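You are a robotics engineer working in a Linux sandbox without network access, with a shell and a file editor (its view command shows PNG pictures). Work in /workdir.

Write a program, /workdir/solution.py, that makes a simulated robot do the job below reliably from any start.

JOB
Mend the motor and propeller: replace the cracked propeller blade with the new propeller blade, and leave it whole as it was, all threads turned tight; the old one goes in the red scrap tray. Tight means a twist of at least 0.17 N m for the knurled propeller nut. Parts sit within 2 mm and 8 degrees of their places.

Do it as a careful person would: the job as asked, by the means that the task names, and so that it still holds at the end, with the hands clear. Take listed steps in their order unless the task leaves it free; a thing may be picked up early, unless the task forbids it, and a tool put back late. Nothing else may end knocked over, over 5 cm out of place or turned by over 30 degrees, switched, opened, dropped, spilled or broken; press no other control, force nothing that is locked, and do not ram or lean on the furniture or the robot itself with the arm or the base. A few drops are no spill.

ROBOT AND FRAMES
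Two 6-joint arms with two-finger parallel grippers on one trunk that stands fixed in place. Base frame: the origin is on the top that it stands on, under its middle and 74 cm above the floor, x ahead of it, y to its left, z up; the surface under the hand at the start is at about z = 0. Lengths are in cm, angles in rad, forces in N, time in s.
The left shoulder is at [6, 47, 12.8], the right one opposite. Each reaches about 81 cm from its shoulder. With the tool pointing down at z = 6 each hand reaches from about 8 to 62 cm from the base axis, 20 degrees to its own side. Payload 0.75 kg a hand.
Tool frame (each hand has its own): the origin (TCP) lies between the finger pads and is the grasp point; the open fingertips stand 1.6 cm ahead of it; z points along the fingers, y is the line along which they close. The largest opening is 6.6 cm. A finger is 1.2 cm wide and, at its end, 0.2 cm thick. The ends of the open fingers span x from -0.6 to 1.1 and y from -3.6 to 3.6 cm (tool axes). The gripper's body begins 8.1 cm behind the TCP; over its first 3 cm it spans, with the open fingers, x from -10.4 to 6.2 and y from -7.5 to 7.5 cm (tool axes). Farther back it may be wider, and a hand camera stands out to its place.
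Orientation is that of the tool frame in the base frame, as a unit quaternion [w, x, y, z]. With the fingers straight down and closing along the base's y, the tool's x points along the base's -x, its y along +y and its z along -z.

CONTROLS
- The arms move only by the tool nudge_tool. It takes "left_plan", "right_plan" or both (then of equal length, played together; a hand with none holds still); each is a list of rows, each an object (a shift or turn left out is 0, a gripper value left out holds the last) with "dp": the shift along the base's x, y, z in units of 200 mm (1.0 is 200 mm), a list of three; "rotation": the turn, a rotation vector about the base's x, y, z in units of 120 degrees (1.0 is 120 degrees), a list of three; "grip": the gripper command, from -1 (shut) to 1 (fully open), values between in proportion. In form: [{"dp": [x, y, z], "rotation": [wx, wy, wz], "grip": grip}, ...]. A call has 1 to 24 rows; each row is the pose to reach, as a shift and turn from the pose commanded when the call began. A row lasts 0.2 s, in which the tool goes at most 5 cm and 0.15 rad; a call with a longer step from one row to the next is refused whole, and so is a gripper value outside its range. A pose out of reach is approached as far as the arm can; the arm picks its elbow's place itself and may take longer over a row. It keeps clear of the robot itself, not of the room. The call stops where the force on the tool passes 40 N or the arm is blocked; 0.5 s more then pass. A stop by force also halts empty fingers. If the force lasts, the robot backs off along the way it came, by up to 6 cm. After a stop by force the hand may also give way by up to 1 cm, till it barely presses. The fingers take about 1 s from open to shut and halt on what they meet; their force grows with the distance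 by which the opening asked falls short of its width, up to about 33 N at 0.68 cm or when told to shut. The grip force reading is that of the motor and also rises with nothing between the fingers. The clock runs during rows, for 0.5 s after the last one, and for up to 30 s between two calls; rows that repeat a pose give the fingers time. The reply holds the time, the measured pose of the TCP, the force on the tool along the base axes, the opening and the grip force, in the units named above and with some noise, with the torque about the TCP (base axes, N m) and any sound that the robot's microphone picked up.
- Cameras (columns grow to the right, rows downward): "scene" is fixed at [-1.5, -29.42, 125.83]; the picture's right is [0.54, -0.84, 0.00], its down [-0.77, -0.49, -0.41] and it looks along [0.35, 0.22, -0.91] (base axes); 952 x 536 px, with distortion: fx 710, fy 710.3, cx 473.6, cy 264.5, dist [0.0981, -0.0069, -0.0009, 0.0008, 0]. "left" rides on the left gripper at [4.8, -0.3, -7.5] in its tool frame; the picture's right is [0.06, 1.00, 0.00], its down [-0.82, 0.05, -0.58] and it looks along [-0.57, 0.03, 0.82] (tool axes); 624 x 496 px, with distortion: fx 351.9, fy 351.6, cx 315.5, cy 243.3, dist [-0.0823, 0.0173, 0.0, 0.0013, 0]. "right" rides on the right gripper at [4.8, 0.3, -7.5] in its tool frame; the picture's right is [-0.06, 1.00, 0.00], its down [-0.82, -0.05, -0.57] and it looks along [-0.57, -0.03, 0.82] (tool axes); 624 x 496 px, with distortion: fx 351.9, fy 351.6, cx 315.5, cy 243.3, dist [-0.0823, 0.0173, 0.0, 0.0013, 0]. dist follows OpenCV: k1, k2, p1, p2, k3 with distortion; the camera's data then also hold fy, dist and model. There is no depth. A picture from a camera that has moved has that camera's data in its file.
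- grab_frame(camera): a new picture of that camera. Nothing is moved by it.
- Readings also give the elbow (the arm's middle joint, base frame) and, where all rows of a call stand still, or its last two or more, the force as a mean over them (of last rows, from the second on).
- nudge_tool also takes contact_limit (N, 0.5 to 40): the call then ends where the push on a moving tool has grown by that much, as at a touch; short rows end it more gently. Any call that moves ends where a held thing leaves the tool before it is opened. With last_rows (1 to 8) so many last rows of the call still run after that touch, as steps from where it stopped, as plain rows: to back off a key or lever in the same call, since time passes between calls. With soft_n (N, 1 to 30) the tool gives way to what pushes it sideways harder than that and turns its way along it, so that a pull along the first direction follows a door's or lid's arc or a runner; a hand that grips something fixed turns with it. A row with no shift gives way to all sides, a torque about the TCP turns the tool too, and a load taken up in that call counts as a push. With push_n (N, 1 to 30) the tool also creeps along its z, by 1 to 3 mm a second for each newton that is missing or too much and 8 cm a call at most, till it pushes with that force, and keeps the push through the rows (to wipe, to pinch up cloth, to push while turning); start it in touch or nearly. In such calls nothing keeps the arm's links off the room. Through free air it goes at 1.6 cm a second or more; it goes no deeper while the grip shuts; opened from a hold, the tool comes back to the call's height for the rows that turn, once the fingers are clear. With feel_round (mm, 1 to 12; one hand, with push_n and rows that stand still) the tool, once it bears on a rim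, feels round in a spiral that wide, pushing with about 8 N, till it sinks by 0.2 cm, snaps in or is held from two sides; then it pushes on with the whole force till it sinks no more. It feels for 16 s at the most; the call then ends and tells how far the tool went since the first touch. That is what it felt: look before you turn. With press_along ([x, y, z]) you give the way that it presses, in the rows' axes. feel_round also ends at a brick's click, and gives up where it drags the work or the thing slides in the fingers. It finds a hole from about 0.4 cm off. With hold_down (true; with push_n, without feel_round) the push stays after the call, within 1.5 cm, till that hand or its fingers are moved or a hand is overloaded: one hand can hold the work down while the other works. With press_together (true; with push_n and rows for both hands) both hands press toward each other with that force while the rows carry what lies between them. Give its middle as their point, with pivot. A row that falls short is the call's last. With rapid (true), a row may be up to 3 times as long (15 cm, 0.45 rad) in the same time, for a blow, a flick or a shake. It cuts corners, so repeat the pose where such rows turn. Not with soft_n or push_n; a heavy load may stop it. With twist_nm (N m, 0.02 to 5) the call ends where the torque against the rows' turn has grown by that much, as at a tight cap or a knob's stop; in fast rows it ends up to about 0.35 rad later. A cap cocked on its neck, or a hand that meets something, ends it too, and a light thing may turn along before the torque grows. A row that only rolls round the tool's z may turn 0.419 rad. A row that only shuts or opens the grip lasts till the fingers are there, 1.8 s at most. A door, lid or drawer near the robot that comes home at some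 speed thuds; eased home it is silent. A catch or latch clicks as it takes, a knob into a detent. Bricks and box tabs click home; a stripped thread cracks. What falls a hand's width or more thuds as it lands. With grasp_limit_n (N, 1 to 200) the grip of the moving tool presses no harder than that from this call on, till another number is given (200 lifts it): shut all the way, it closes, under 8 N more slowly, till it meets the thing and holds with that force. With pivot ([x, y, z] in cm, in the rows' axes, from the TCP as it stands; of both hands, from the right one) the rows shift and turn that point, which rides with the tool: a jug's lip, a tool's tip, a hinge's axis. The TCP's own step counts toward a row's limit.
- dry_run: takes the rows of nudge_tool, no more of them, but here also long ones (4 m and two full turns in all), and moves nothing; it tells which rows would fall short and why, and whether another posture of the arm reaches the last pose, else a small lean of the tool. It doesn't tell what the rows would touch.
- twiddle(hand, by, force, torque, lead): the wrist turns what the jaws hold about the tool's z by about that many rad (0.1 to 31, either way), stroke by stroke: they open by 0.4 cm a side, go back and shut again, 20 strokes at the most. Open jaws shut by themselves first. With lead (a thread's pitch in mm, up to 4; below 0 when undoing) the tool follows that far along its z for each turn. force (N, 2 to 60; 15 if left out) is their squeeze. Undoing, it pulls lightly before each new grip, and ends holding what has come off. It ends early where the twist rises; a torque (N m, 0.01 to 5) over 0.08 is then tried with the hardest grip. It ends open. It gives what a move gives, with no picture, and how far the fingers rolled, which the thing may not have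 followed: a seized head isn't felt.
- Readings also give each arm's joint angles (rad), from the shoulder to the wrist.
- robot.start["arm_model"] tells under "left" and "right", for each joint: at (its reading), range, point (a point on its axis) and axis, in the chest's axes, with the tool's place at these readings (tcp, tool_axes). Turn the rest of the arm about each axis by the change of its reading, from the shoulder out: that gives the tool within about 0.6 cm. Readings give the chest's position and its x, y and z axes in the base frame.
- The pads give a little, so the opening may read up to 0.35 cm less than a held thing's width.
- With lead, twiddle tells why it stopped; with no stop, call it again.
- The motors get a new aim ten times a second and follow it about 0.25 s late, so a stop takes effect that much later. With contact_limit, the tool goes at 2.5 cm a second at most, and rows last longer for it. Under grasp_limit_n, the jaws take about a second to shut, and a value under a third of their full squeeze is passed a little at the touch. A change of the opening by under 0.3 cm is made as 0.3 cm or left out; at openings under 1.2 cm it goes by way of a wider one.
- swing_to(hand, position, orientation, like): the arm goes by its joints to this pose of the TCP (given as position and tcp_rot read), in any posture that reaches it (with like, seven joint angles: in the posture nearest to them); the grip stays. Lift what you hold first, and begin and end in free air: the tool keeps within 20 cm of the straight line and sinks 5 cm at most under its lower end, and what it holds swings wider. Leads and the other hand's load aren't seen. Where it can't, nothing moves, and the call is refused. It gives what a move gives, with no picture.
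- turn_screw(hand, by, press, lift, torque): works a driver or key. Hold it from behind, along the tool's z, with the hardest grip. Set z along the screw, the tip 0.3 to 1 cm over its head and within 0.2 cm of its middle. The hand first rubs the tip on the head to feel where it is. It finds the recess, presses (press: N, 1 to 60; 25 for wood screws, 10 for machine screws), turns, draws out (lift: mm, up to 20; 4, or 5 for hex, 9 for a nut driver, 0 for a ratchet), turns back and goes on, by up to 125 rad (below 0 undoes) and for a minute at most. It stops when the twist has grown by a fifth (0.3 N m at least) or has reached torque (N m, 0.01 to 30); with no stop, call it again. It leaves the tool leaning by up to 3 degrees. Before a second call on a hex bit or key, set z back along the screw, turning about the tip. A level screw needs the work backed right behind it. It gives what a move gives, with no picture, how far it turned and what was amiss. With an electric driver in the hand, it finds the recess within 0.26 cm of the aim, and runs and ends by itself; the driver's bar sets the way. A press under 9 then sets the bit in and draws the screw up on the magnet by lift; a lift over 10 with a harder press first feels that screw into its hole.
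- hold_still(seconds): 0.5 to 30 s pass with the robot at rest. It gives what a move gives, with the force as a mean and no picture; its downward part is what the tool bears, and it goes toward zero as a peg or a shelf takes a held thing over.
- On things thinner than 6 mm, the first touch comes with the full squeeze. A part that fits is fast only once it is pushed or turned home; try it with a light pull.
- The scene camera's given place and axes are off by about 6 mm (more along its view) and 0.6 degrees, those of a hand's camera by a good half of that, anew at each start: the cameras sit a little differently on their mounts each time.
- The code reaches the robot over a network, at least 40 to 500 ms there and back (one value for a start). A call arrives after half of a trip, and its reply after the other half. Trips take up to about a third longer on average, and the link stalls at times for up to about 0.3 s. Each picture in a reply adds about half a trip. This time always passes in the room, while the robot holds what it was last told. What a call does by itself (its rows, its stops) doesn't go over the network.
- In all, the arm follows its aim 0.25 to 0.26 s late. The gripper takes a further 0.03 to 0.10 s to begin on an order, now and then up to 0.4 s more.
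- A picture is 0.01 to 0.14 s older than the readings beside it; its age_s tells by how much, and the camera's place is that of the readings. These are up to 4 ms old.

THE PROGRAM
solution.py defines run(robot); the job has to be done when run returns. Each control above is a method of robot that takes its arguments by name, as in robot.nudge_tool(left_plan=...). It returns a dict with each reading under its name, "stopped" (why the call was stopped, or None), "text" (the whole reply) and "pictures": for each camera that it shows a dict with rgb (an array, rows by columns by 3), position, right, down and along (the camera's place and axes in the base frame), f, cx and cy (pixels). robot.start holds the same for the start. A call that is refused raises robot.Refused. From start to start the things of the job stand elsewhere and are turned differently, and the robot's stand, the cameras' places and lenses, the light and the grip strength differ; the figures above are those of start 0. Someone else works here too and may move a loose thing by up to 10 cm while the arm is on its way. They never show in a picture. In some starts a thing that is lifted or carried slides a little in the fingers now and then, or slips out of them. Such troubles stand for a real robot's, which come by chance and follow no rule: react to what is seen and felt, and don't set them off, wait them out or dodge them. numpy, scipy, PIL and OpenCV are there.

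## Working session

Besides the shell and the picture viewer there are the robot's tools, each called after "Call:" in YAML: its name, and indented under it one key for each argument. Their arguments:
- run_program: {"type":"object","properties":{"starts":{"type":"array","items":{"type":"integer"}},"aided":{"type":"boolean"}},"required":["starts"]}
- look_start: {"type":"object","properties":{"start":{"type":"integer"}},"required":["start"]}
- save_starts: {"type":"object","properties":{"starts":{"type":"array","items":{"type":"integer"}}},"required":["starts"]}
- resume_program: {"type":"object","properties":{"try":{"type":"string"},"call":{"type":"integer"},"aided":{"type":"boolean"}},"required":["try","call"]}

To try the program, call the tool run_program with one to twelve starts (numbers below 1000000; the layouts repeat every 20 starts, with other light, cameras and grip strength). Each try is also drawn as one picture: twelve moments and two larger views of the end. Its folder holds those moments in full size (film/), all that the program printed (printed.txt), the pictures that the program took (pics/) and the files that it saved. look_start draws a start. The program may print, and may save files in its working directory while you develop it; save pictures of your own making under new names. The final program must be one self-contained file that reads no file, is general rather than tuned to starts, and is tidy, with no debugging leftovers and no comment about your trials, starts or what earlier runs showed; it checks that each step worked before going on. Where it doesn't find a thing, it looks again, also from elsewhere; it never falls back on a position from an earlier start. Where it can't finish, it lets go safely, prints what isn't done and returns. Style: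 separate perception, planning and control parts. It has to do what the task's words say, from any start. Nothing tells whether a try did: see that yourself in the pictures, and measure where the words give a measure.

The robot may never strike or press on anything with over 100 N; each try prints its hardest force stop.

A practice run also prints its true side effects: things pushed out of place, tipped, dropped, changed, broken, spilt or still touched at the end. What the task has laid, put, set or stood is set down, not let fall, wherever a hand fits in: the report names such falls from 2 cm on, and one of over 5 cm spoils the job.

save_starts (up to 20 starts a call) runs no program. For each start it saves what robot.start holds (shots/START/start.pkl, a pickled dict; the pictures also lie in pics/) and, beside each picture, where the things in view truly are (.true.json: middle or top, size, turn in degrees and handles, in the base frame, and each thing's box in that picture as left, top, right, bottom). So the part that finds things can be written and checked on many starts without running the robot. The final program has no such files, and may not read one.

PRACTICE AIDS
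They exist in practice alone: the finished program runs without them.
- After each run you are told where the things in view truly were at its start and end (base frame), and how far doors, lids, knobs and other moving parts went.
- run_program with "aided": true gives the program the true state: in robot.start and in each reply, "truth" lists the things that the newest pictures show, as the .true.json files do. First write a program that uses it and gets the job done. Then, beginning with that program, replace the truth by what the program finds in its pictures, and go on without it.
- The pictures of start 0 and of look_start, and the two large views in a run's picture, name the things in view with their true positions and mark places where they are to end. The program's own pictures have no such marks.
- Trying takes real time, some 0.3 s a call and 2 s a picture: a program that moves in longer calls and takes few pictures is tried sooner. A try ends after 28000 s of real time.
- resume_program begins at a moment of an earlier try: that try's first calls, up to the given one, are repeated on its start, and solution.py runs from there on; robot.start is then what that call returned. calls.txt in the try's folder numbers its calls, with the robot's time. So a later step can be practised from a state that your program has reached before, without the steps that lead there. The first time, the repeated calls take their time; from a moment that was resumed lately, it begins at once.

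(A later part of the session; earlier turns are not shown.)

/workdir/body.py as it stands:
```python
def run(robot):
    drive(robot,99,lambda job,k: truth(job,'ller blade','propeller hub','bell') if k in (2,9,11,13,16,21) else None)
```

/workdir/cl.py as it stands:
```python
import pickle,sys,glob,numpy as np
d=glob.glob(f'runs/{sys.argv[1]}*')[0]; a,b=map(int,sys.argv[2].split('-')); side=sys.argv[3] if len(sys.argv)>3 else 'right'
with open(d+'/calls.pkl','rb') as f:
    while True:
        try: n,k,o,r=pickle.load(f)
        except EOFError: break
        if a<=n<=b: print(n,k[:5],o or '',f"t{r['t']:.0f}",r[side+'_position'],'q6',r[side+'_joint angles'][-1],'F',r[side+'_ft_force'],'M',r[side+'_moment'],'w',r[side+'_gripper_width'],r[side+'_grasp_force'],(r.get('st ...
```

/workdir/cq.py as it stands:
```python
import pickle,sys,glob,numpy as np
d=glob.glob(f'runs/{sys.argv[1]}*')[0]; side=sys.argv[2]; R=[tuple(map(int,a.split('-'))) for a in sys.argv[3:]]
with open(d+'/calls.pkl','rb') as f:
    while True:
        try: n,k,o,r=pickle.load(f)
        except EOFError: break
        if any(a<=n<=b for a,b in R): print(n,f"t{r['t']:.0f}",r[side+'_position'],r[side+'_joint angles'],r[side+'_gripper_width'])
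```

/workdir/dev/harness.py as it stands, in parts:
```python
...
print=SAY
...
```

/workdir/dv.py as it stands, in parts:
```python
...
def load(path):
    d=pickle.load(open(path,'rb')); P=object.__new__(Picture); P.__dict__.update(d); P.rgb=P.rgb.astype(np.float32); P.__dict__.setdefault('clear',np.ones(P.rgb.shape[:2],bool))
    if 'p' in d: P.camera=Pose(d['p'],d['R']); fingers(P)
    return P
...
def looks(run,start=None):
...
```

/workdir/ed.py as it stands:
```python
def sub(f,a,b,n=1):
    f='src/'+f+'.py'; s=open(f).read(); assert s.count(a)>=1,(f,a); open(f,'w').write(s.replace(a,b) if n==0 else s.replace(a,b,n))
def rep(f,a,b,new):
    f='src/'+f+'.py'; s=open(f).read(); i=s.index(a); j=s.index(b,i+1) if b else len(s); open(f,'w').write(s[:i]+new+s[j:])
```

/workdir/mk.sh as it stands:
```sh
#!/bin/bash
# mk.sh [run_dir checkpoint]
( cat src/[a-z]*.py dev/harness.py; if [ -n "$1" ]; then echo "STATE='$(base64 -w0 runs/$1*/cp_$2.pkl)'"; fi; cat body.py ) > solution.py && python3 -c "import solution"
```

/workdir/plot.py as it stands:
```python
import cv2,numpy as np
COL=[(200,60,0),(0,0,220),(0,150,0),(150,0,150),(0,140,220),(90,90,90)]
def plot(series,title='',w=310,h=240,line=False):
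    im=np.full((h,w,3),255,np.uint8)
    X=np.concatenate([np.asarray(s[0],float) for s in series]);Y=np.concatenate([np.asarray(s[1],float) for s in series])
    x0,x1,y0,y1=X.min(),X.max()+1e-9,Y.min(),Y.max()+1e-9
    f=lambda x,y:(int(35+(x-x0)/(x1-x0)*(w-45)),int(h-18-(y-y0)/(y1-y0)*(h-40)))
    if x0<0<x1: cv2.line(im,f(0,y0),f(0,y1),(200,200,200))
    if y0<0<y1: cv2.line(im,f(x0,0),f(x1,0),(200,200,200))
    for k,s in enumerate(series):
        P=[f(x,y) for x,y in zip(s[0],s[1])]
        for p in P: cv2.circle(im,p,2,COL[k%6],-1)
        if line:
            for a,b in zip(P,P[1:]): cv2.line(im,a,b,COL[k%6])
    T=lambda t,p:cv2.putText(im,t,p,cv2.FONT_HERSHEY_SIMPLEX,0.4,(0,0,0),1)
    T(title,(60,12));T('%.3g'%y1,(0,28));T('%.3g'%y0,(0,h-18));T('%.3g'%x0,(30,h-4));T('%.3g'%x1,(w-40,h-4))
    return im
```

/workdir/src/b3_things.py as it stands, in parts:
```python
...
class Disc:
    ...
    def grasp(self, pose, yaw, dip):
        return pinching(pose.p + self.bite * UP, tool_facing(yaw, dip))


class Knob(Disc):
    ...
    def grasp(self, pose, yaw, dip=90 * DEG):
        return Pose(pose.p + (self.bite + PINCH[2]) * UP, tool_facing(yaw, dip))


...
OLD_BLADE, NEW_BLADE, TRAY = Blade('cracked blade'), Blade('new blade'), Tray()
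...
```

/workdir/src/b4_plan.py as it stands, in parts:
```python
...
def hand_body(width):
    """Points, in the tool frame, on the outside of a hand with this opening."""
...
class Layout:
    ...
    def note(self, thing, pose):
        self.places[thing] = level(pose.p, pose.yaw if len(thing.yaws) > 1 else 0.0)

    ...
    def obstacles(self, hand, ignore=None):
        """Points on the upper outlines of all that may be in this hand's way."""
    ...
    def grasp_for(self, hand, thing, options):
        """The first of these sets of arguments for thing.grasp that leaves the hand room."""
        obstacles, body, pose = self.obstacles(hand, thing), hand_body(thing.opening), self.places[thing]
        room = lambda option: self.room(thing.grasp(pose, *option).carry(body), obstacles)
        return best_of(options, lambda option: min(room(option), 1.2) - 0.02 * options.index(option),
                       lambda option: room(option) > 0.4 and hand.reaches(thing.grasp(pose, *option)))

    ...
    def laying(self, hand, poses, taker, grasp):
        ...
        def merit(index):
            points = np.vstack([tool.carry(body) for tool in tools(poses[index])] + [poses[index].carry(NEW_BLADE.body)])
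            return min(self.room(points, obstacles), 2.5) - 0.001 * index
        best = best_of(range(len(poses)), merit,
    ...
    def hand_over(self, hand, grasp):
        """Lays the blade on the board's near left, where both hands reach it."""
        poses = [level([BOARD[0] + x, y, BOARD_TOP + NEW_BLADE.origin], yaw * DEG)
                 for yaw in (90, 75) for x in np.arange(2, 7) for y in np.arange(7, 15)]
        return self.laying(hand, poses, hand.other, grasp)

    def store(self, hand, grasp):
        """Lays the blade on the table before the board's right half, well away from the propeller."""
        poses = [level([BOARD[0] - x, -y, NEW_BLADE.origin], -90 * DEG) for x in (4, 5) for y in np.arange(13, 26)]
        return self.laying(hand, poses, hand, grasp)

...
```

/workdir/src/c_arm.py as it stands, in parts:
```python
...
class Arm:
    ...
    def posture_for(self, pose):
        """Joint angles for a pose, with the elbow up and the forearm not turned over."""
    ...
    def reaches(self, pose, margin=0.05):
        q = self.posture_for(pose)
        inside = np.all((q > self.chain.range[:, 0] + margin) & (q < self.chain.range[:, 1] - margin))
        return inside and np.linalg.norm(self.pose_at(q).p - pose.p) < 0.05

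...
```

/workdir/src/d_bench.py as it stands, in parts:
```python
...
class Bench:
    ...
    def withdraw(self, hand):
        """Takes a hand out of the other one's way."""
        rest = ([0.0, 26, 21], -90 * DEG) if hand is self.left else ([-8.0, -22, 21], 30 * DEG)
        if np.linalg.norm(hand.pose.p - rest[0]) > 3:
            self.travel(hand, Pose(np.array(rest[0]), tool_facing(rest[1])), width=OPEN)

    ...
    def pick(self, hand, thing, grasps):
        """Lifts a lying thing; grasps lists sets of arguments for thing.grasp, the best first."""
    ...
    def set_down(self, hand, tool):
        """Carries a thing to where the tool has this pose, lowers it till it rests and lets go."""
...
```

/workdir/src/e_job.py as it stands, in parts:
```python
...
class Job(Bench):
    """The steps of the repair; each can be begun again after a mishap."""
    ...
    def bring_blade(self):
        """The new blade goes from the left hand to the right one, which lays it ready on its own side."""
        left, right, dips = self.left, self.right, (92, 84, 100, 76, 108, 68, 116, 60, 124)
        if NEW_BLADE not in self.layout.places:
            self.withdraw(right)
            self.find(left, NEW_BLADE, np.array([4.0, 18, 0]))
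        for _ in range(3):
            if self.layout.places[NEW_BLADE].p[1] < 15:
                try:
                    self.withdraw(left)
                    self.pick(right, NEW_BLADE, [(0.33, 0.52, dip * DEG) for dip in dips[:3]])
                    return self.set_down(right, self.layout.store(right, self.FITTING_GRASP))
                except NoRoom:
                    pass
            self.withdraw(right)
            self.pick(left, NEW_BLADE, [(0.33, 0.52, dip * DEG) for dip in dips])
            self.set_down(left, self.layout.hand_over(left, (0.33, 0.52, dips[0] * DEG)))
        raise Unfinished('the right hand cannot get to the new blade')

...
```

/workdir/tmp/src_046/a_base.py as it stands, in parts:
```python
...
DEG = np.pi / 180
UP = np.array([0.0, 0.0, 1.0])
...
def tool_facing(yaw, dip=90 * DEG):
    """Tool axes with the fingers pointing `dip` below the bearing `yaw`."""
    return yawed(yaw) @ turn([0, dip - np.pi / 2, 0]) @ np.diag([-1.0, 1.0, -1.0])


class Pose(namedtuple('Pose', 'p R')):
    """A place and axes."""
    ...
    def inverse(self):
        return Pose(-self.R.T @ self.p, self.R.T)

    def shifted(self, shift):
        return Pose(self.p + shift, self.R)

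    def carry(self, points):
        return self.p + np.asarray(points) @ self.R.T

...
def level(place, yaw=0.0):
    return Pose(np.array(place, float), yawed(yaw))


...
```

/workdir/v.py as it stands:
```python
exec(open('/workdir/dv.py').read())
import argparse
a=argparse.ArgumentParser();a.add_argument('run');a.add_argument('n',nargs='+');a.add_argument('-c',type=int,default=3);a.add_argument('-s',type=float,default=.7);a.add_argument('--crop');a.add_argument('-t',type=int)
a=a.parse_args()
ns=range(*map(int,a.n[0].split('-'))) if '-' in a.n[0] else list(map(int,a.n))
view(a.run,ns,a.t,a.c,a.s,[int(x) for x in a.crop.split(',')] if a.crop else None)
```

```bash
cd /workdir && python3 - <<'E'
from ed import *
sub('e_job','''            if self.layout.places[NEW_BLADE].p[1] < 15:
                try:
                    self.withdraw(left)
                    self.pick(right, NEW_BLADE, [(0.33, 0.52, dip * DEG) for dip in dips[:3]])
                    return self.set_down(right, self.layout.store(right, self.FITTING_GRASP))
                except NoRoom:
                    pass
            self.withdraw(right)
''','''            self.withdraw(left)
            try:
                self.pick(right, NEW_BLADE, [(0.33, 0.52, dip * DEG) for dip in dips[:3]])
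                return self.set_down(right, self.layout.store(right, self.FITTING_GRASP))
            except NoRoom:
                self.withdraw(right)
''')
sub('d_bench',"([0.0, 26, 21], -90 * DEG)","([4.0, 33, 21], -90 * DEG)")
E
cat > an22.py <<'E'
exec(open('/workdir/dv.py').read())
import types,time
for s,ax in ((0,[33,-1.5]),(1,[33,-6.5])):
  for e0 in (-0.06,0,0.06):
    r=types.SimpleNamespace(start=pickle.load(open(f'shots/{s}/start.pkl','rb'))); J=Job(r)
    for h in (J.left,J.right): h.errors[6:8]=ax; h.errors[0]=e0; h.errors[1]=e0/2;h.errors[2]=-e0/2
    rest=lambda h,p,y: setattr(h,'q',h.posture_for(Pose(np.array(p,float),tool_facing(y*DEG))))
    rest(J.right,[-8,-22,21],30); J.layout.note(TRAY,level([2.3,-12.5,1.2],0.1))
    B=level([8.5,22.9,2.07],-90*DEG); g=(0.33,0.52,92*DEG); J.left.thing=NEW_BLADE; J.left.held=NEW_BLADE.grasp(B,*g).inverse()@B
    t=time.time()
    try:
        T=J.layout.hand_over(J.left,g); b=T@J.left.held; J.layout.note(NEW_BLADE,b); rest(J.left,[4,33,21],-90)
        c=J.layout.grasp_for(J.right,NEW_BLADE,[(0.33,0.52,d*DEG) for d in (92,84,100)])
        q=J.right.posture_for(NEW_BLADE.grasp(b,*c)); qq=J.right.reaches(NEW_BLADE.grasp(b,*c).shifted(3*UP))
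        del J.layout.places[NEW_BLADE]; J.right.thing=NEW_BLADE; J.right.held=NEW_BLADE.grasp(b,*c).inverse()@b
        T2=J.layout.store(J.right,J.FITTING_GRASP); b2=T2@J.right.held
        print(s,e0,b.p,round(b.yaw/DEG),round(c[2]/DEG),'ql',J.left.posture_for(T),'qr',q,qq,b2.p,J.right.posture_for(NEW_BLADE.grasp(b2,*J.FITTING_GRASP)),round(time.time()-t,1))
    except NoRoom as e: print(s,e0,'noroom')
E
python3 an22.py
```

```text
0 -0.06 [-7.    8.    2.07] 75 92 ql [1.15 0.46 1.62 0.03 1.04 2.38] qr [ 1.28  1.04  0.56 -0.    1.58 -0.09] True [-17.   -17.     0.87] [ 1.22 -0.03  2.41  0.17  0.56  2.59] 0.9
0 0 [-10.    10.     2.07] 75 92 ql [1.13 0.34 1.8  0.03 0.98 2.43] qr [ 1.27  1.12  0.37 -0.    1.69 -0.04] False [-17.   -13.     0.87] [1.21 0.05 2.31 0.14 0.58 2.67] 0.6
0 0.06 [-11.    10.     2.07] 90 92 ql [1.1  0.29 1.85 0.02 0.96 2.72] qr [ 1.24  1.04  0.5  -0.01  1.64 -0.28] True [-17.   -13.     0.87] [1.15 0.02 2.34 0.14 0.58 2.67] 0.2
1 -0.06 [-7.   10.    2.07] 90 92 ql [1.19 0.53 1.49 0.02 1.08 2.69] qr [ 1.26  0.86  0.9  -0.01  1.42 -0.37] True [-17.   -13.     0.87] [ 1.2  -0.06  2.44  0.18  0.55  2.57] 0.3
1 0 [-11.    10.     2.07] 90 92 ql [1.21 0.45 1.6  0.01 1.05 2.77] qr [ 1.27  0.77  1.04 -0.01  1.37 -0.3 ] True [-17.   -13.     0.87] [ 1.14 -0.09  2.47  0.18  0.55  2.57] 0.2
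1 0.06 [-11.    10.     2.07] 90 92 ql [1.15 0.42 1.63 0.01 1.05 2.77] qr [ 1.21  0.74  1.07 -0.01  1.37 -0.3 ] True [-17.   -13.     0.87] [ 1.08 -0.12  2.5   0.18  0.55  2.57] 0.2
```

```bash
cd /workdir && cat > an23.py <<'E'
exec(open('/workdir/dv.py').read())
import types,time
for s,ax in ((0,[33,-1.5]),):
  for e0 in (-0.06,0):
   for slot in (180,210):
    r=types.SimpleNamespace(start=pickle.load(open(f'shots/{s}/start.pkl','rb'))); J=Job(r); J.layout.slot=slot*DEG
    for h in (J.left,J.right): h.errors[6:8]=ax; h.errors[0]=e0; h.errors[1]=e0/2;h.errors[2]=-e0/2
    rest=lambda h,p,y: setattr(h,'q',h.posture_for(Pose(np.array(p,float),tool_facing(y*DEG))))
    rest(J.right,[-8,-22,21],30)
    ob=J.layout.obstacles(J.left); body=hand_body(2.8); out=[]
    for yaw in (30,45,60,75,90,105):
      for x in range(-12,-5):
        for y in range(2,13):
            b=level([x,y,2.07],yaw*DEG); T=NEW_BLADE.grasp(b,0.33,0.52,90*DEG)
            room=min(J.layout.room(T.carry(body),ob),J.layout.room(b.carry(NEW_BLADE.body),ob))
            if room>1.5 and J.right.reaches(T,0.07) and J.left.reaches(T,0.07): out.append((round(J.right.posture_for(T)[2],2),yaw,x,y,round(room,1)))
    print(e0,slot,sorted(out)[::-1][:6])
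E
python3 an23.py | sed 's/np.float64//g'
```

```text
-0.06 180 [((0.46), 90, -6, 9, (1.6))]
-0.06 210 []
0 180 [((0.86), 30, -11, 8, (1.6)), ((0.85), 45, -11, 8, (2.1)), ((0.82), 45, -10, 8, (2.1)), ((0.78), 45, -9, 8, (1.7)), ((0.76), 30, -11, 9, (2.5)), ((0.74), 45, -11, 9, (3.1))]
0 210 [((1.3), 75, -12, 2, (1.7)), ((1.24), 75, -12, 3, (2.2)), ((1.24), 60, -12, 3, (2.0)), ((1.18), 75, -12, 4, (2.8)), ((1.18), 60, -12, 4, (2.5)), ((1.18), 45, -12, 4, (1.6))]
```

```bash
cd /workdir && python3 - <<'E'
from ed import *
sub('b4_plan',"for yaw in (90, 75) for x in np.arange(2, 7) for y in np.arange(7, 15)]","for y in np.arange(7, 15) for x in np.arange(2.5, 7) for yaw in (45, 60)]")
sub('b4_plan',"obstacles), 2.5) - 0.001 * index","obstacles), 2.2) - 0.001 * index")
E
sed -i 's/(-0.06,0,0.06)/(-0.025,0,0.025)/' an22.py; python3 an22.py; ./mk.sh
```

```text
0 -0.025 [-9.5   9.    2.07] 45 92 ql [1.15 0.4  1.7  0.04 1.02 1.89] qr [1.27 1.02 0.58 0.02 1.58 0.46] True [-17.   -14.     0.87] [1.23 0.03 2.33 0.15 0.57 2.65] 0.3
0 0 [-10.5    8.     2.07] 45 92 ql [1.15 0.4  1.69 0.04 1.03 1.92] qr [1.26 0.92 0.76 0.02 1.49 0.47] True [-17.   -13.     0.87] [1.21 0.05 2.31 0.14 0.58 2.67] 0.3
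0 0.025 [-10.5    8.     2.07] 45 92 ql [1.13 0.39 1.71 0.04 1.03 1.92] qr [1.24 0.91 0.77 0.02 1.49 0.47] True [-17.   -13.     0.87] [1.19 0.03 2.32 0.14 0.58 2.67] 0.3
1 -0.025 [-10.5    8.     2.07] 45 92 ql [1.22 0.55 1.45 0.04 1.13 1.97] qr [1.26 0.71 1.16 0.02 1.3  0.44] True [-17.   -13.     0.87] [ 1.16 -0.07  2.46  0.18  0.55  2.57] 0.3
1 0 [-10.5    8.     2.07] 45 92 ql [1.2  0.54 1.46 0.04 1.13 1.97] qr [1.23 0.7  1.17 0.02 1.3  0.44] True [-17.   -13.     0.87] [ 1.14 -0.09  2.47  0.18  0.55  2.57] 0.3
1 0.025 [-10.5    8.     2.07] 45 92 ql [1.17 0.53 1.47 0.04 1.13 1.97] qr [1.21 0.69 1.19 0.02 1.3  0.44] True [-17.   -13.     0.87] [ 1.11 -0.1   2.49  0.18  0.55  2.57] 0.3
```

Call:
run_program:
  starts: [0,1,4,5,6]
  aided: true

```text
start 0: the program ran to its end; ended at 847 s after 693 calls; force stops 0; side effects: none; picture: runs/048_start0/film.png
truly, at the start (base frame, cm): black cross mount middle [33.0, -1.5, 4.8], turned -90.0 degrees; red motor bell middle [33.0, -1.5, 8.8], turned -90.0 degrees; silver drive collar middle [33.0, -1.5, 8.2], turned -90.0 degrees; grey propeller hub middle [33.0, -1.5, 9.2], turned 180.0 degrees; propeller blade middle [41.5, 16.4, 1.5], turned -90.0 degrees; propeller blade middle [36.1, -6.8, 9.3], turned -60.0 degrees; propeller blade middle [36.1, 3.8, 9.3], turned 60.0 degrees; blue hub plate middle [33.0, -1.5, 10.1], turned -90.0 degrees; white spinner back plate middle [33.0, -1.5, 10.9], turned -90.0 degrees; orange spinner middle [33.0, -1.5, 13.3], turned -90.0 degrees; cracked propeller blade middle [26.9, -1.5, 9.3], turned -180.0 degrees; red scrap tray top [45.5, -20.5, 1.6], turned 90.0 degrees; motor stand middle [33.0, -1.5, 3.0], turned -90.0 degrees; red scrap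 tray middle [45.5, -20.5, 2.3], turned -90.0 degrees; motor building board middle [37.0, -1.5, 0.6], turned -90.0 degrees; blue club t-shirt middle [30.0, -48.2, 5.3], its own corners (two of the hem, then the upper outer ends) [[42.1, -46.1, 5.5], [41.7, -52.6, 5.0], [33.0, -55.3, 5.1], [33.5, -41.0, 5.3]], the middle of its top edge [42.6, -48.2, 4.9], 27% lying open
truly, at the end (base frame, cm): black cross mount middle [32.9, -1.4, 4.8], turned -90.0 degrees; copper wound stator middle [32.9, -1.4, 5.6], turned -88.0 degrees; red motor bell middle [32.9, -1.3, 8.8], turned -86.0 degrees; silver drive collar middle [32.9, -1.3, 8.2], turned -86.0 degrees; grey propeller hub middle [32.9, -1.3, 9.2], turned -178.0 degrees; propeller blade middle [26.8, -1.3, 9.3], turned 180.0 degrees; propeller blade middle [36.0, -6.6, 9.3], turned -60.0 degrees; propeller blade middle [35.6, 4.2, 9.3], turned 64.0 degrees; blue hub plate middle [32.9, -1.4, 10.1], turned -87.0 degrees; white spinner back plate middle [32.9, -1.4, 10.9], turned -87.0 degrees; knurled propeller nut middle [32.9, -1.3, 12.5], turned 113.0 degrees; orange spinner middle [32.9, -1.3, 13.3], turned 28.0 degrees; cracked propeller blade middle [44.9, -21.0, 1.9], turned 96.0 degrees; red scrap tray top [46.0, -20.3, 1.6], turned 90.0 degrees; red scrap tray middle [46.0, -20.3, 2.3], turned -90.0 degrees; blue club t-shirt middle [30.0, -48.2, 5.3], its own corners (two of the hem, then the upper outer ends) [[42.1, -46.1, 5.5], [41.7, -52.6, 5.0], [33.0, -55.3, 5.1], [33.5, -41.0, 5.3]], the middle of its top edge [42.6, -48.2, 4.9], 27% lying open
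END #693 t847 p69

start 1: the program ran to its end; ended at 1060 s after 661 calls; force stops 0; side effects: none; picture: runs/048_start1/film.png
truly, at the start (base frame, cm): black cross mount middle [33.0, -6.5, 4.8], turned -90.0 degrees; red motor bell middle [33.0, -6.5, 8.8], turned -90.0 degrees; silver drive collar middle [33.0, -6.5, 8.2], turned -90.0 degrees; grey propeller hub middle [33.0, -6.5, 9.2], turned -180.0 degrees; propeller blade middle [41.5, 11.4, 1.5], turned -90.0 degrees; propeller blade middle [36.1, -11.8, 9.3], turned -60.0 degrees; propeller blade middle [36.1, -1.2, 9.3], turned 60.0 degrees; white spinner back plate middle [33.0, -6.5, 10.9], turned -90.0 degrees; orange spinner middle [33.0, -6.5, 13.3], turned -90.0 degrees; cracked propeller blade middle [26.9, -6.5, 9.3], turned 180.0 degrees; red scrap tray top [35.6, -18.9, 1.6], turned -173.0 degrees; red scrap tray middle [35.6, -18.9, 2.3], turned 7.0 degrees; motor stand middle [33.0, -6.5, 3.0], turned -90.0 degrees; motor building board middle [37.0, -6.5, 0.6], turned -90.0 degrees; blue club t-shirt middle [30.1, -53.2, 5.3], its own corners (two of the hem, then the upper outer ends) [[42.1, -51.1, 5.5], [41.7, -57.6, 5.0], [33.0, -60.2, 5.1], [33.5, -46.0, 5.3]], the middle of its top edge [42.6, -53.2, 4.9], 27% lying open; motor leaflet middle [67.8, -8.3, 13.3], turned -90.0 degrees
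truly, at the end (base frame, cm): black cross mount middle [33.0, -6.3, 4.8], turned -90.0 degrees; copper wound stator middle [33.0, -6.3, 5.6], turned -57.0 degrees; red motor bell middle [33.0, -6.3, 8.8], turned -95.0 degrees; silver drive collar middle [33.0, -6.3, 8.2], turned -94.0 degrees; grey propeller hub middle [33.0, -6.3, 9.2], turned 177.0 degrees; propeller blade middle [26.8, -6.0, 9.3], turned 178.0 degrees; propeller blade middle [35.8, -11.7, 9.3], turned -62.0 degrees; propeller blade middle [36.1, -1.0, 9.3], turned 59.0 degrees; blue hub plate middle [33.0, -6.3, 10.1], turned -102.0 degrees; white spinner back plate middle [33.0, -6.3, 10.9], turned -79.0 degrees; knurled propeller nut middle [33.0, -6.3, 12.5], turned 108.0 degrees; orange spinner middle [33.0, -6.3, 13.3], turned 24.0 degrees; cracked propeller blade middle [35.6, -19.3, 1.9], turned 17.0 degrees; red scrap tray top [35.6, -18.7, 1.6], turned -174.0 degrees; red scrap tray middle [35.6, -18.7, 2.3], turned 6.0 degrees; blue club t-shirt middle [30.1, -53.2, 5.3], its own corners (two of the hem, then the upper outer ends) [[42.1, -51.1, 5.5], [41.7, -57.6, 5.0], [33.0, -60.2, 5.1], [33.5, -46.0, 5.3]], the middle of its top edge [42.6, -53.2, 4.9], 27% lying open
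END #661 t1059 p69

start 4: the program ran to its end; ended at 909 s after 673 calls; force stops 0; side effects: none; picture: runs/048_start4/film.png
truly, at the start (base frame, cm): black cross mount middle [33.0, -1.5, 4.8], turned -90.0 degrees; red motor bell middle [33.0, -1.5, 8.8], turned -90.0 degrees; silver drive collar middle [33.0, -1.5, 8.2], turned -90.0 degrees; grey propeller hub middle [33.0, -1.5, 9.2], turned 180.0 degrees; propeller blade middle [41.5, 16.4, 1.5], turned -90.0 degrees; propeller blade middle [36.1, -6.8, 9.3], turned -60.0 degrees; propeller blade middle [36.1, 3.8, 9.3], turned 60.0 degrees; blue hub plate middle [33.0, -1.5, 10.1], turned -90.0 degrees; white spinner back plate middle [33.0, -1.5, 10.9], turned -90.0 degrees; orange spinner middle [33.0, -1.5, 13.3], turned -90.0 degrees; cracked propeller blade middle [26.9, -1.5, 9.3], turned 180.0 degrees; red scrap tray top [35.5, -15.7, 1.6], turned 18.0 degrees; motor stand middle [33.0, -1.5, 3.0], turned -90.0 degrees; red scrap tray middle [35.5, -15.7, 2.3], turned -162.0 degrees; motor building board middle [37.0, -1.5, 0.6], turned -90.0 degrees; motor leaflet middle [66.0, -5.2, 13.3], turned -90.0 degrees
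truly, at the end (base frame, cm): black cross mount middle [32.9, -1.3, 4.8], turned -90.0 degrees; copper wound stator middle [32.9, -1.3, 5.6], turned -91.0 degrees; red motor bell middle [32.9, -1.2, 8.8], turned -92.0 degrees; silver drive collar middle [32.8, -1.2, 8.2], turned -94.0 degrees; grey propeller hub middle [32.9, -1.2, 9.2], turned 178.0 degrees; propeller blade middle [26.7, -1.1, 9.3], turned 179.0 degrees; propeller blade middle [35.6, -6.7, 9.3], turned -64.0 degrees; propeller blade middle [36.1, 4.0, 9.3], turned 58.0 degrees; blue hub plate middle [32.9, -1.2, 10.1], turned -96.0 degrees; white spinner back plate middle [32.9, -1.2, 10.9], turned -93.0 degrees; knurled propeller nut middle [32.9, -1.2, 12.5], turned 106.0 degrees; orange spinner middle [32.9, -1.2, 13.3], turned 29.0 degrees; cracked propeller blade middle [34.6, -15.4, 1.9], turned 13.0 degrees; red scrap tray top [35.3, -15.1, 1.6], turned 17.0 degrees; red scrap tray middle [35.3, -15.1, 2.3], turned -163.0 degrees; blue club t-shirt middle [30.0, -48.2, 5.3], its own corners (two of the hem, then the upper outer ends) [[42.1, -46.1, 5.5], [41.7, -52.6, 5.0], [33.0, -55.3, 5.1], [33.5, -41.0, 5.3]], the middle of its top edge [42.6, -48.2, 4.9], 27% lying open
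END #673 t909 p68

start 5: the program ran to its end; ended at 1271 s after 802 calls; force stops 0; side effects: none; picture: runs/048_start5/film.png
truly, at the start (base frame, cm): black cross mount middle [33.0, -1.5, 4.8], turned -90.0 degrees; red motor bell middle [33.0, -1.5, 8.8], turned -90.0 degrees; silver drive collar middle [33.0, -1.5, 8.2], turned -90.0 degrees; grey propeller hub middle [33.0, -1.5, 9.2], turned -180.0 degrees; propeller blade middle [41.5, 16.4, 1.5], turned -90.0 degrees; propeller blade middle [36.1, -6.8, 9.3], turned -60.0 degrees; propeller blade middle [36.1, 3.8, 9.3], turned 60.0 degrees; blue hub plate middle [33.0, -1.5, 10.1], turned -90.0 degrees; white spinner back plate middle [33.0, -1.5, 10.9], turned -90.0 degrees; orange spinner middle [33.0, -1.5, 13.3], turned -90.0 degrees; cracked propeller blade middle [26.9, -1.5, 9.3], turned 180.0 degrees; red scrap tray top [45.8, -6.3, 1.6], turned -91.0 degrees; motor stand middle [33.0, -1.5, 3.0], turned -90.0 degrees; motor building board middle [37.0, -1.5, 0.6], turned -90.0 degrees; red scrap tray middle [45.8, -6.3, 2.3], turned 89.0 degrees; motor leaflet middle [66.2, -0.1, 13.3], turned -90.0 degrees
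truly, at the end (base frame, cm): black cross mount middle [32.9, -1.3, 4.8], turned -90.0 degrees; copper wound stator middle [32.9, -1.3, 5.6], turned -166.0 degrees; red motor bell middle [32.9, -1.3, 8.8], turned -87.0 degrees; silver drive collar middle [32.9, -1.2, 8.2], turned -89.0 degrees; grey propeller hub middle [32.9, -1.2, 9.2], turned -178.0 degrees; propeller blade middle [26.8, -1.6, 9.3], turned -177.0 degrees; propeller blade middle [36.2, -6.4, 9.3], turned -57.0 degrees; propeller blade middle [35.6, 4.3, 9.3], turned 64.0 degrees; blue hub plate middle [32.9, -1.3, 10.1], turned -87.0 degrees; white spinner back plate middle [32.9, -1.3, 10.9], turned -87.0 degrees; knurled propeller nut middle [32.9, -1.3, 12.5], turned 112.0 degrees; orange spinner middle [32.9, -1.3, 13.3], turned 29.0 degrees; cracked propeller blade middle [45.6, -5.5, 1.9], turned 86.0 degrees; red scrap tray top [45.5, -6.2, 1.6], turned -91.0 degrees; blue club t-shirt middle [30.1, -48.2, 5.3], its own corners (two of the hem, then the upper outer ends) [[42.1, -46.1, 5.5], [41.7, -52.6, 5.0], [33.0, -55.2, 5.1], [33.5, -41.0, 5.3]], the middle of its top edge [42.6, -48.2, 4.9], 27% lying open; motor stand middle [32.9, -1.3, 3.0], turned -90.0 degrees
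   58 ANCHOR right
   319 ANCHOR right
  STOP 365 stopped in row 8 (right hand): the held thing left the tool; the commanded pose 
Trying again: a part has slipped out of the fingers.
END #802 t1271 p82

start 6: the program ran to its end; ended at 952 s after 773 calls; force stops 0; side effects: none; picture: runs/048_start6/film.png
truly, at the start (base frame, cm): black cross mount middle [33.0, -1.5, 4.8], turned -90.0 degrees; red motor bell middle [33.0, -1.5, 8.8], turned -90.0 degrees; silver drive collar middle [33.0, -1.5, 8.2], turned -90.0 degrees; grey propeller hub middle [33.0, -1.5, 9.2], turned 180.0 degrees; propeller blade middle [41.5, 16.4, 1.5], turned -90.0 degrees; propeller blade middle [36.1, -6.8, 9.3], turned -60.0 degrees; propeller blade middle [36.1, 3.8, 9.3], turned 60.0 degrees; blue hub plate middle [33.0, -1.5, 10.1], turned -90.0 degrees; white spinner back plate middle [33.0, -1.5, 10.9], turned -90.0 degrees; orange spinner middle [33.0, -1.5, 13.3], turned -90.0 degrees; cracked propeller blade middle [26.9, -1.5, 9.3], turned -180.0 degrees; red scrap tray top [45.5, -20.5, 1.6], turned 90.0 degrees; motor stand middle [33.0, -1.5, 3.0], turned -90.0 degrees; red scrap tray middle [45.5, -20.5, 2.3], turned -90.0 degrees; motor building board middle [37.0, -1.5, 0.6], turned -90.0 degrees; blue club t-shirt middle [30.0, -48.2, 5.3], its own corners (two of the hem, then the upper outer ends) [[42.1, -46.1, 5.5], [41.7, -52.6, 5.0], [33.0, -55.3, 5.1], [33.5, -41.0, 5.3]], the middle of its top edge [42.6, -48.2, 4.9], 27% lying open
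truly, at the end (base frame, cm): black cross mount middle [32.8, -1.3, 4.8], turned -90.0 degrees; copper wound stator middle [32.8, -1.3, 5.6], turned -80.0 degrees; red motor bell middle [32.8, -1.2, 8.8], turned -83.0 degrees; silver drive collar middle [32.7, -1.2, 8.2], turned -85.0 degrees; grey propeller hub middle [32.7, -1.2, 9.2], turned 180.0 degrees; propeller blade middle [26.6, -1.2, 9.3], turned 180.0 degrees; propeller blade middle [35.8, -6.5, 9.3], turned -60.0 degrees; propeller blade middle [35.7, 4.2, 9.3], turned 62.0 degrees; blue hub plate middle [32.8, -1.3, 10.1], turned -87.0 degrees; white spinner back plate middle [32.8, -1.3, 10.9], turned -87.0 degrees; knurled propeller nut middle [32.8, -1.2, 12.5], turned 117.0 degrees; orange spinner middle [32.8, -1.2, 13.3], turned 30.0 degrees; cracked propeller blade middle [44.3, -21.2, 1.9], turned 95.0 degrees; red scrap tray top [45.0, -20.5, 1.6], turned 88.0 degrees; red scrap tray middle [45.0, -20.5, 2.3], turned -92.0 degrees; motor stand middle [32.8, -1.3, 3.0], turned -90.0 degrees
END #773 t952 p76
```

```bash
cd /workdir && sed -n '/^\[2\]/,/^\[3\]/p;/^\[11\]/,$p' runs/048_start5/log.txt | grep -v "grip r 2.3\|twist" | cut -c1-200
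```

```text
[2] bring the new blade within reach of the right hand #7 t4 p5
   10 see new blade 20 (array([ 8.57, 22.66,  2.08]), -92)
   14 see new blade 3 (array([ 8.51, 22.98,  2.08]), -90)
   18 see new blade 1 (array([ 8.5 , 22.97,  2.08]), -90)
   25 ease False err [-0.12 -0.01  0.94] push 3.97 pinch [ 8.34 22.65  1.3 ]
   25 floor [-0.    0.02  0.06]
   27 grip l 1.03
   38 ease False err [0.03 0.12 1.65] push 4.03 thing [-10.47   8.13   2.22]
   46 see new blade 3 (array([-9.94,  8.26,  2.09]), 45)
   48 see new blade 1 (array([-9.74,  8.43,  2.08]), 45)
   52 ease False err [ 0.07 -0.28  0.78] push 4.7 pinch [-9.44  8.36  1.14]
   52 floor [ 0.03  0.02 -0.09]
   55 grip r 1.03
   58 ANCHOR right
   66 ease False err [-0.15 -0.13  1.48] push 4.86 thing [-17.17 -13.15   0.83]
   T  | or bell [0.  0.  8.8] y-90 t0 | rey hub [0.  0.  9.2] y-180 t0 | blade [-17.1 -18.7   0.3] y-90 t5 | blade [ 3.1 -5.3  9.3] y-60 t1 | blade [3.1 5.3 9.3] y60 t1 | d blade [-6.1  0.   9.3] y180
[3] turn the cracked blade away from the left hand #68 t116 p12
[11] scrap the cracked blade #291 t488 p31
   294 hub [-0.12  0.16  9.8 ] -59.96
   297 hub [-0.11  0.16  9.8 ] -60.03
   308 grip r 1.29
   319 ANCHOR right
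   331 ease False err [-0.16  0.03  1.7 ] push 6.89 thing [12.24 -9.03  2.67]
   T  | or bell [-0.1  0.3  8.8] y30 t1 | rey hub [-0.2  0.3  9.2] y-61 t1 | blade [-17.1 -18.7   0.3] y-90 t5 | blade [3.  5.5 9.3] y59 t1 | blade [-6.3  0.4  9.3] y179 t1 | d blade [12.6 -4.   1.9] 
[12] let go of the hub #333 t545 p38
   336 bear 0 [ 0.8 -1.2 -1.1]
[13] fit the new blade #344 t568 p38
   347 see new blade 3 (array([-16.65, -13.7 ,   0.88]), -89)
   349 see new blade 1 (array([-16.61, -13.63,   0.89]), -89)
   351 ease False err [0.03 0.05 1.09] push 6.57 pinch [-16.57 -14.19   0.36]
   351 floor [0.01 0.04 0.32]
   362 grip r 1.03
  STOP 365 stopped in row 8 (right hand): the held thing left the tool; the commanded pose 
Trying again: a part has slipped out of the fingers.
   369 see new blade 20 (array([-8.14, -5.97,  2.05]), -28)
   372 see new blade 3 None
   375 see new blade 20 (array([-8.17, -5.99,  2.06]), -28)
   378 see new blade 3 None
   381 see new blade 20 (array([-8.18, -6.  ,  2.06]), -28)
   384 see new blade 3 None
   387 see new blade 20 (array([-8.17, -5.99,  2.06]), -28)
   390 see new blade 3 None
   393 see new blade 20 (array([-8.19, -6.01,  2.06]), -28)
   396 see new blade 3 (array([-8.44, -5.85,  2.08]), -28)
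   399 see new blade 1 (array([-8.46, -5.83,  2.08]), -28)
   402 ease False err [ 0.04 -0.11  0.93] push 4.3 pinch [-8.14 -6.1   1.29]
   402 floor [-0.01  0.01  0.05]
   405 grip r 1.03
   413 ease False err [-0.01 -0.08  1.66] push 4.98 thing [-17.01 -13.09   1.02]
   417 see new blade 3 (array([-16.66, -13.06,   0.88]), -89)
   419 see new blade 1 (array([-16.66, -13.02,   0.89]), -89)
   421 ease False err [ 0.02 -0.13  1.21] push 9.07 pinch [-16.63 -13.75   0.48]
   421 floor [0.01 0.05 0.43]
   424 grip r 1.03
   428 jump [-0.29  0.   -0.47] [0.51 0.89]
   428 hub [-0.04  0.07  9.8 ] -61.12
   429 UNSETTLED [0.15 0.06 0.3 ] [4.4 5.4 2.5]
   430 hub [-0.03  0.07  9.8 ] -61.32
   443 ease True err [-0.03 -0.03 -0.02] push -0.3 thing [ 0.57 -1.16 10.29]
   447 grip r 0.0
   458 ease True err [ 0.13 -0.07 -0.  ] push 5.57 pinch [ 0.73 -1.2   9.75]
   T  | or bell [-0.1  0.2  8.8] y30 t0 | rey hub [-0.1  0.2  9.2] y-62 t0 | blade [ 2.8 -5.2  9.1] y-62 t4 | blade [3.1 5.4 9.1] y59 t4 | blade [-6.2  0.6  9.1] y176 t5 | d blade [12.6 -4.   1.9] y86
[14] put on the hub plate #461 t751 p57
   465 see hub plate 3 (array([ -9.27, -12.52,   1.16]), 0)
   467 see hub plate 1 (array([ -9.27, -12.49,   1.16]), 0)
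   472 ease False err [-0.02  0.04  1.2 ] push 8.87 pinch [ -9.28 -12.45   1.36]
   472 floor [-0.01  0.05  0.2 ]
   474 grip r 4.26
   479 held [ 0.3  -0.    1.79] [ 0.1 -0.8 -0.1] shaft [-0.01  0.08 13.  ]
   498 ease True err [ 0.04  0.03 -0.04] push -0.11 thing [-0.01  0.06 12.45]
   510 ease False err [0.04 0.06 0.44] push 3.95 thing [-0.02  0.07  9.84]
   514 on motor hub plate [-0.02  0.05  9.82]
[15] put on the back plate #514 t823 p61
   517 see back plate 3 (array([ -1.11, -19.08,   1.3 ]), 0)
   520 see back plate 1 (array([ -1.1 , -19.08,   1.29]), 0)
   524 ease False err [-0.04  0.07  1.28] push 8.61 pinch [ -1.15 -19.02   1.37]
   524 floor [-0.01  0.02  0.08]
   525 grip r 4.86
   529 UNSETTLED [0.15 0.08 0.27] [4.1 4.7 2.3]
   530 held [0.23 0.01 1.57] [-0.3  0.2  1.4] shaft [-0.03  0.07 13.  ]
   547 ease True err [-0.06  0.01 -0.4 ] push 0.23 thing [-0.11  0.04 12.1 ]
   556 ease False err [0.07 0.08 0.44] push 4.14 thing [-0.06  0.08 10.54]
   560 on motor back plate [-0.09  0.05 10.58]
[16] put on the washer #560 t885 p65
   563 see washer 3 (array([ -1.59, -25.75,   1.16]), 0)
   565 see washer 1 (array([ -1.6 , -25.76,   1.16]), 0)
   569 ease False err [-0.09 -0.13  1.38] push 5.76 pinch [ -1.68 -25.89   1.44]
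   569 floor [-0.02  0.07  0.28]
   573 grip r 1.67
   580 held [ 0.22 -0.03  1.59] [-0.2 -0.8 -0.5] shaft [-0.05  0.06 13.  ]
   602 ease True err [ 0.05 -0.05 -0.01] push 0.06 thing [-0.03 -0.01 12.49]
   607 ease False err [0.   0.03 0.53] push 3.52 thing [-0.04  0.   11.53]
   611 on motor washer [-0.01  0.1  11.61]
   T  | or bell [-0.1  0.2  8.8] y30 t0 | rey hub [-0.1  0.2  9.2] y-62 t0 | blade [ 2.8 -5.2  9.2] y-61 t3 | blade [3.  5.5 9.2] y60 t3 | blade [-6.2  0.6  9.2] y176 t3 | d blade [12.6 -4.   1.9] y86
[17] hold the bell again #611 t954 p69
   630 grip l 4.1
   631 bear 17 [ 0.1 -1.2 17.8]
[18] screw the nut tight #631 t989 p73
   634 see nut 3 (array([ -7.4 , -18.33,   1.24]), 0)
   636 see nut 1 (array([ -7.41, -18.26,   1.27]), 0)
   640 ease False err [-0.05 -0.14  1.14] push 8.05 pinch [ -7.63 -18.7    1.36]
   640 floor [-0.01 -0.02  0.05]
   649 held [ 0.03 -0.02  1.55] [148.7   0.9  -0.5] shaft [-0.07  0.15 13.  ]
   672 ease False err [-0.01  0.04  0.19] push 6.22 thing [-0.08  0.17 12.69]
  STOP 737 stopped in row 5 (right hand): the torque grew by the amount asked; the commande
   nut turn 37.97
[19] let go of the bell #743 t1172 p76
   745 bear 0 [-0.9  0.7  1. ]
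[20] turn the propeller back #752 t1192 p76
   758 grip r 4.45
   763 blades [ 63. 183. 303.]
[21] put on the spinner #763 t1212 p78
   765 see spinner 3 (array([ -8.98, -24.1 ,   1.25]), 0)
   767 see spinner 1 (array([ -9.  , -24.13,   1.28]), 0)
   771 ease False err [-0.03 -0.22  0.73] push 7.39 pinch [ -9.22 -24.66   1.32]
   771 floor [ 0.  0. -0.]
   777 grip r 4.67
   781 held [-0.01 -0.    1.99] [ 0.2 -0.2  0. ] shaft [-0.07  0.15 13.  ]
   789 ease False err [ 0.11 -0.01  0.75] push 3.57 thing [ 0.03  0.11 11.1 ]
  HEARD 796 snap
   796 ease False err [0.22 0.09 0.4 ] push 18.21 thing [ 0.13  0.2  10.75]
   797 bear 0 [1.4 2.1 3.5]
   801 on motor spinner [-0.02  0.03 11.  ]
   T  | or bell [-0.1  0.2  8.8] y-87 t0 | rey hub [-0.1  0.3  9.2] y-178 t0 | blade [-6.2 -0.1  9.3] y-177 t1 | blade [ 3.2 -4.9  9.3] y-57 t1 | blade [2.6 5.8 9.3] y64 t1 | d blade [12.6 -4.   1.9] 
[22] take the hands away #801 t1266 p82
END #802 t1271 p82
```

```bash
cd /workdir && for s in 0 1 4 6; do echo "== $s"; grep "UNSET\|None\|nut turn\|floor" runs/048_start$s/log.txt | sed 's/  */ /g' | tr '\n' ';' | cut -c1-700; echo; grep "^\[" runs/048_start$s/log.txt | grep -o "#[0-9]*" | tr '\n' ' '; echo; done; python3 - <<'E'
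exec(open('/workdir/dv.py').read())
L=looks('048',5)
for n in list(L)[::-1]:
    t=[t for t in L[n]['truth'] if 'stator' in t['name'] or t['name']=='orange spinner']
    if len(t)==2: print(n,t); break
E
```

```text
== 0
 21 floor [ 0. -0.02 -0.05]; 51 floor [ 0.03 0.03 -0.11]; 325 floor [0.01 0.07 0.45]; 376 floor [-0.02 0.05 0.2 ]; 433 floor [-0.01 0.03 0.11]; 439 UNSETTLED [-0.04 0.19 0.27] [4.3 4.2 3.6]; 473 floor [-0.01 0.03 0.1 ]; 531 floor [-0. -0. 0.]; nut turn 37.85; 656 floor [-0. -0. 0.];

#0 #6 #7 #68 #82 #98 #114 #187 #207 #233 #255 #270 #302 #313 #368 #424 #462 #509 #522 #626 #635 #646 #692 
== 1
 21 floor [-0.01 0.05 0.14]; 31 UNSETTLED [-0.03 -0.25 0.29] [ 0.3 -0.5 3.4]; 50 floor [ 0. 0. -0.01]; 311 floor [0. 0.04 0.18]; 360 floor [-0.04 0.05 0.22]; 411 floor [-0.02 0.05 0.18]; 458 floor [-0.02 0.03 0.13]; 510 floor [-0. -0.01 0.01]; nut turn 38.38; 631 floor [ 0. 0. -0.02];

#0 #6 #7 #66 #81 #95 #111 #180 #201 #222 #242 #256 #290 #301 #350 #400 #449 #487 #500 #605 #614 #624 #660 
== 4
 22 floor [0. 0.05 0.14]; 55 floor [ 0.01 0.01 -0.04]; 293 UNSETTLED [-0.13 -0.07 -0.26] [-5.1 -3.6 -8.2]; 333 floor [-0. -0.01 -0.05]; 381 floor [-0.03 0.05 0.23]; 431 floor [-0.02 0.03 0.13]; 438 UNSETTLED [0.08 0.06 0.3 ] [3.6 4.6 2.9]; 476 floor [-0.03 0.05 0.21]; 534 floor [-0. -0. 0.]; nut turn 38.35; 640 UNSETTLED [-0.02 0.01 -0.39] [1.4 0.2 2.8]; 644 floor [ 0.01 0.02 -0.07];

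#0 #6 #7 #72 #87 #102 #124 #199 #221 #240 #258 #275 #312 #323 #372 #423 #466 #511 #525 #614 #623 #637 #672 
== 6
 22 floor [ 0.01 -0.07 -0.18]; 57 floor [-0.06 -0.05 0.19]; 67 UNSETTLED [-0.1 -0.11 -0.34] [ 0.3 1.9 -0.2]; 269 UNSETTLED [-0.12 -0.13 -0.32] [-3.6 -4.5 -3. ]; 369 floor [0. 0. 0.]; 449 floor [-0.02 0.06 0.2 ]; 460 UNSETTLED [0.17 0.02 0.27] [5.3 6.1 1.9]; 507 floor [-0.02 0.05 0.2 ]; 552 floor [-0.02 0.06 0.19]; 609 floor [-0.04 -0.05 0.14]; nut turn 37.74; 728 floor [-0.02 -0.02 0.08];

#0 #6 #7 #80 #94 #109 #131 #216 #235 #256 #283 #300 #348 #359 #440 #498 #540 #583 #598 #700 #709 #720 #772 
801 [{'name': 'copper wound stator', 'centre': [32.9, -1.3, 5.6], 'size': [3.4, 3.4, 2.6], 'yaw': -166.0, 'tilt': 0, 'foot_top_z': [4.3, 6.9]}, {'name': 'orange spinner', 'centre': [32.9, -1.3, 13.3], 'size': [5.0, 5.0, 5.0], 'yaw': 29.0, 'tilt': 0, 'foot_top_z': [10.9, 15.8]}]
```

```bash
cd /workdir && python3 cl.py 048_start5 349-368 right | cut -c1-160; python3 cq.py 048_start5 right 56-60; python3 cq.py 048_start5 right 317-321; python3 v.py 048 347 349 372 396 417 419 -t 5 -s 0.6
```

```text
350 nudge  t581 [16.21, -17.17, 1.5] q6 2.583 F [-0.1, 1.1, 3.3] M [-0.16, 0.04, 0.04] w 2.81 0.1 
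351 nudge  t582 [16.22, -17.15, 1.4] q6 2.583 F [0.5, -2.0, 10.0] M [-0.14, -0.07, -0.04] w 2.81 0.1 
352 nudge  t583 [16.2, -17.15, 1.99] q6 2.574 F [0.6, 2.0, -3.6] M [0.13, -0.11, 0.0] w 2.81 0.0 
353 nudge  t585 [16.03, -17.2, 1.59] q6 2.585 F [-1.8, -0.5, 1.6] M [0.13, -0.09, 0.01] w 2.81 0.0 
354 nudge  t586 [16.03, -17.4, 1.56] q6 2.585 F [-0.4, 0.5, -1.2] M [-0.17, 0.01, 0.04] w 2.81 0.0 
355 nudge  t587 [16.25, -17.02, 2.16] q6 2.587 F [2.7, 6.2, -1.4] M [-0.08, 0.09, -0.01] w 2.81 0.1 
356 nudge  t589 [16.15, -17.24, 1.48] q6 2.574 F [-2.0, -1.4, 0.9] M [0.06, -0.08, 0.02] w 2.81 0.0 
357 nudge  t590 [16.22, -17.18, 2.02] q6 2.578 F [1.3, 2.9, -4.3] M [0.14, -0.01, -0.07] w 2.81 0.1 
358 nudge  t591 [16.17, -17.26, 1.67] q6 2.583 F [-0.8, -0.8, 2.1] M [0.08, -0.02, -0.02] w 2.81 0.0 
359 nudge  t593 [16.13, -17.39, 1.65] q6 2.581 F [-1.7, 0.1, -3.1] M [0.12, -0.07, -0.01] w 2.81 0.1 
360 nudge  t594 [16.12, -17.33, 1.73] q6 2.581 F [-1.1, -2.2, -3.2] M [0.14, -0.07, -0.04] w 2.81 0.0 
361 nudge  t595 [16.25, -17.27, 1.78] q6 2.583 F [-1.3, -2.4, -2.4] M [0.08, -0.11, 0.03] w 2.81 0.2 
362 nudge  t597 [16.23, -17.22, 1.82] q6 2.576 F [-1.2, -1.5, 0.9] M [-0.07, -0.03, 0.0] w 1.03 33.3 
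363 nudge  t598 [16.24, -17.27, 4.25] q6 2.594 F [-0.4, 0.6, -5.1] M [0.14, -0.03, -0.04] w 1.03 32.5 
364 nudge  t600 [16.31, -17.16, 7.99] q6 2.623 F [0.7, -0.5, -4.1] M [0.12, -0.02, -0.03] w 1.03 33.7 
365 nudge  t602 [28.15, -8.11, 13.2] q6 2.131 F [-1.3, -1.9, -1.3] M [0.15, -0.07, -0.01] w 0.0 25.9 stopped in row 8 (right hand): the held thing left
366 nudge  t604 [28.13, -8.08, 13.21] q6 2.131 F [1.2, 2.9, 0.9] M [-0.11, 0.09, -0.01] w 2.81 0.1 
367 nudge  t605 [28.01, -8.18, 15.64] q6 2.143 F [0.5, 0.5, -4.9] M [0.12, -0.02, -0.04] w 2.81 0.0 
368 nudge  t608 [25.19, -9.68, 16.83] q6 1.059 F [1.3, 2.4, -2.6] M [0.12, -0.01, 0.0] w 6.61 0.0 
56 t95 [23.56, 6.91, 6.09] [1.253, 0.942, 0.0, 0.614, 0.009, 1.639, 0.419] 1.03
57 t97 [23.41, 6.67, 14.26] [1.253, 0.925, 0.0, 0.372, 0.012, 1.847, 0.417] 1.03
58 t98 [23.4, 6.65, 14.63] [1.253, 0.927, 0.0, 0.356, 0.014, 1.857, 0.417] 1.03
59 t104 [16.48, -15.97, 15.85] [1.237, -0.087, 0.0, 1.908, 0.012, 1.306, 2.756] 1.03
60 t106 [16.52, -16.29, 4.35] [1.237, 0.08, 0.0, 2.131, 0.009, 0.927, 2.759] 1.03
317 t525 [45.0, -7.88, 15.7] [0.812, 0.951, 0.0, 0.271, -0.075, 1.962, -0.431] 1.14
318 t527 [45.89, -8.73, 13.34] [0.796, 0.963, 0.0, 0.332, -0.091, 1.927, -0.719] 1.14
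319 t528 [45.93, -8.75, 13.11] [0.796, 0.965, 0.0, 0.337, -0.093, 1.925, -0.721] 1.14
320 t530 [45.81, -8.84, 6.7] [0.794, 0.887, 0.0, 0.705, -0.086, 1.646, -0.707] 1.14
```

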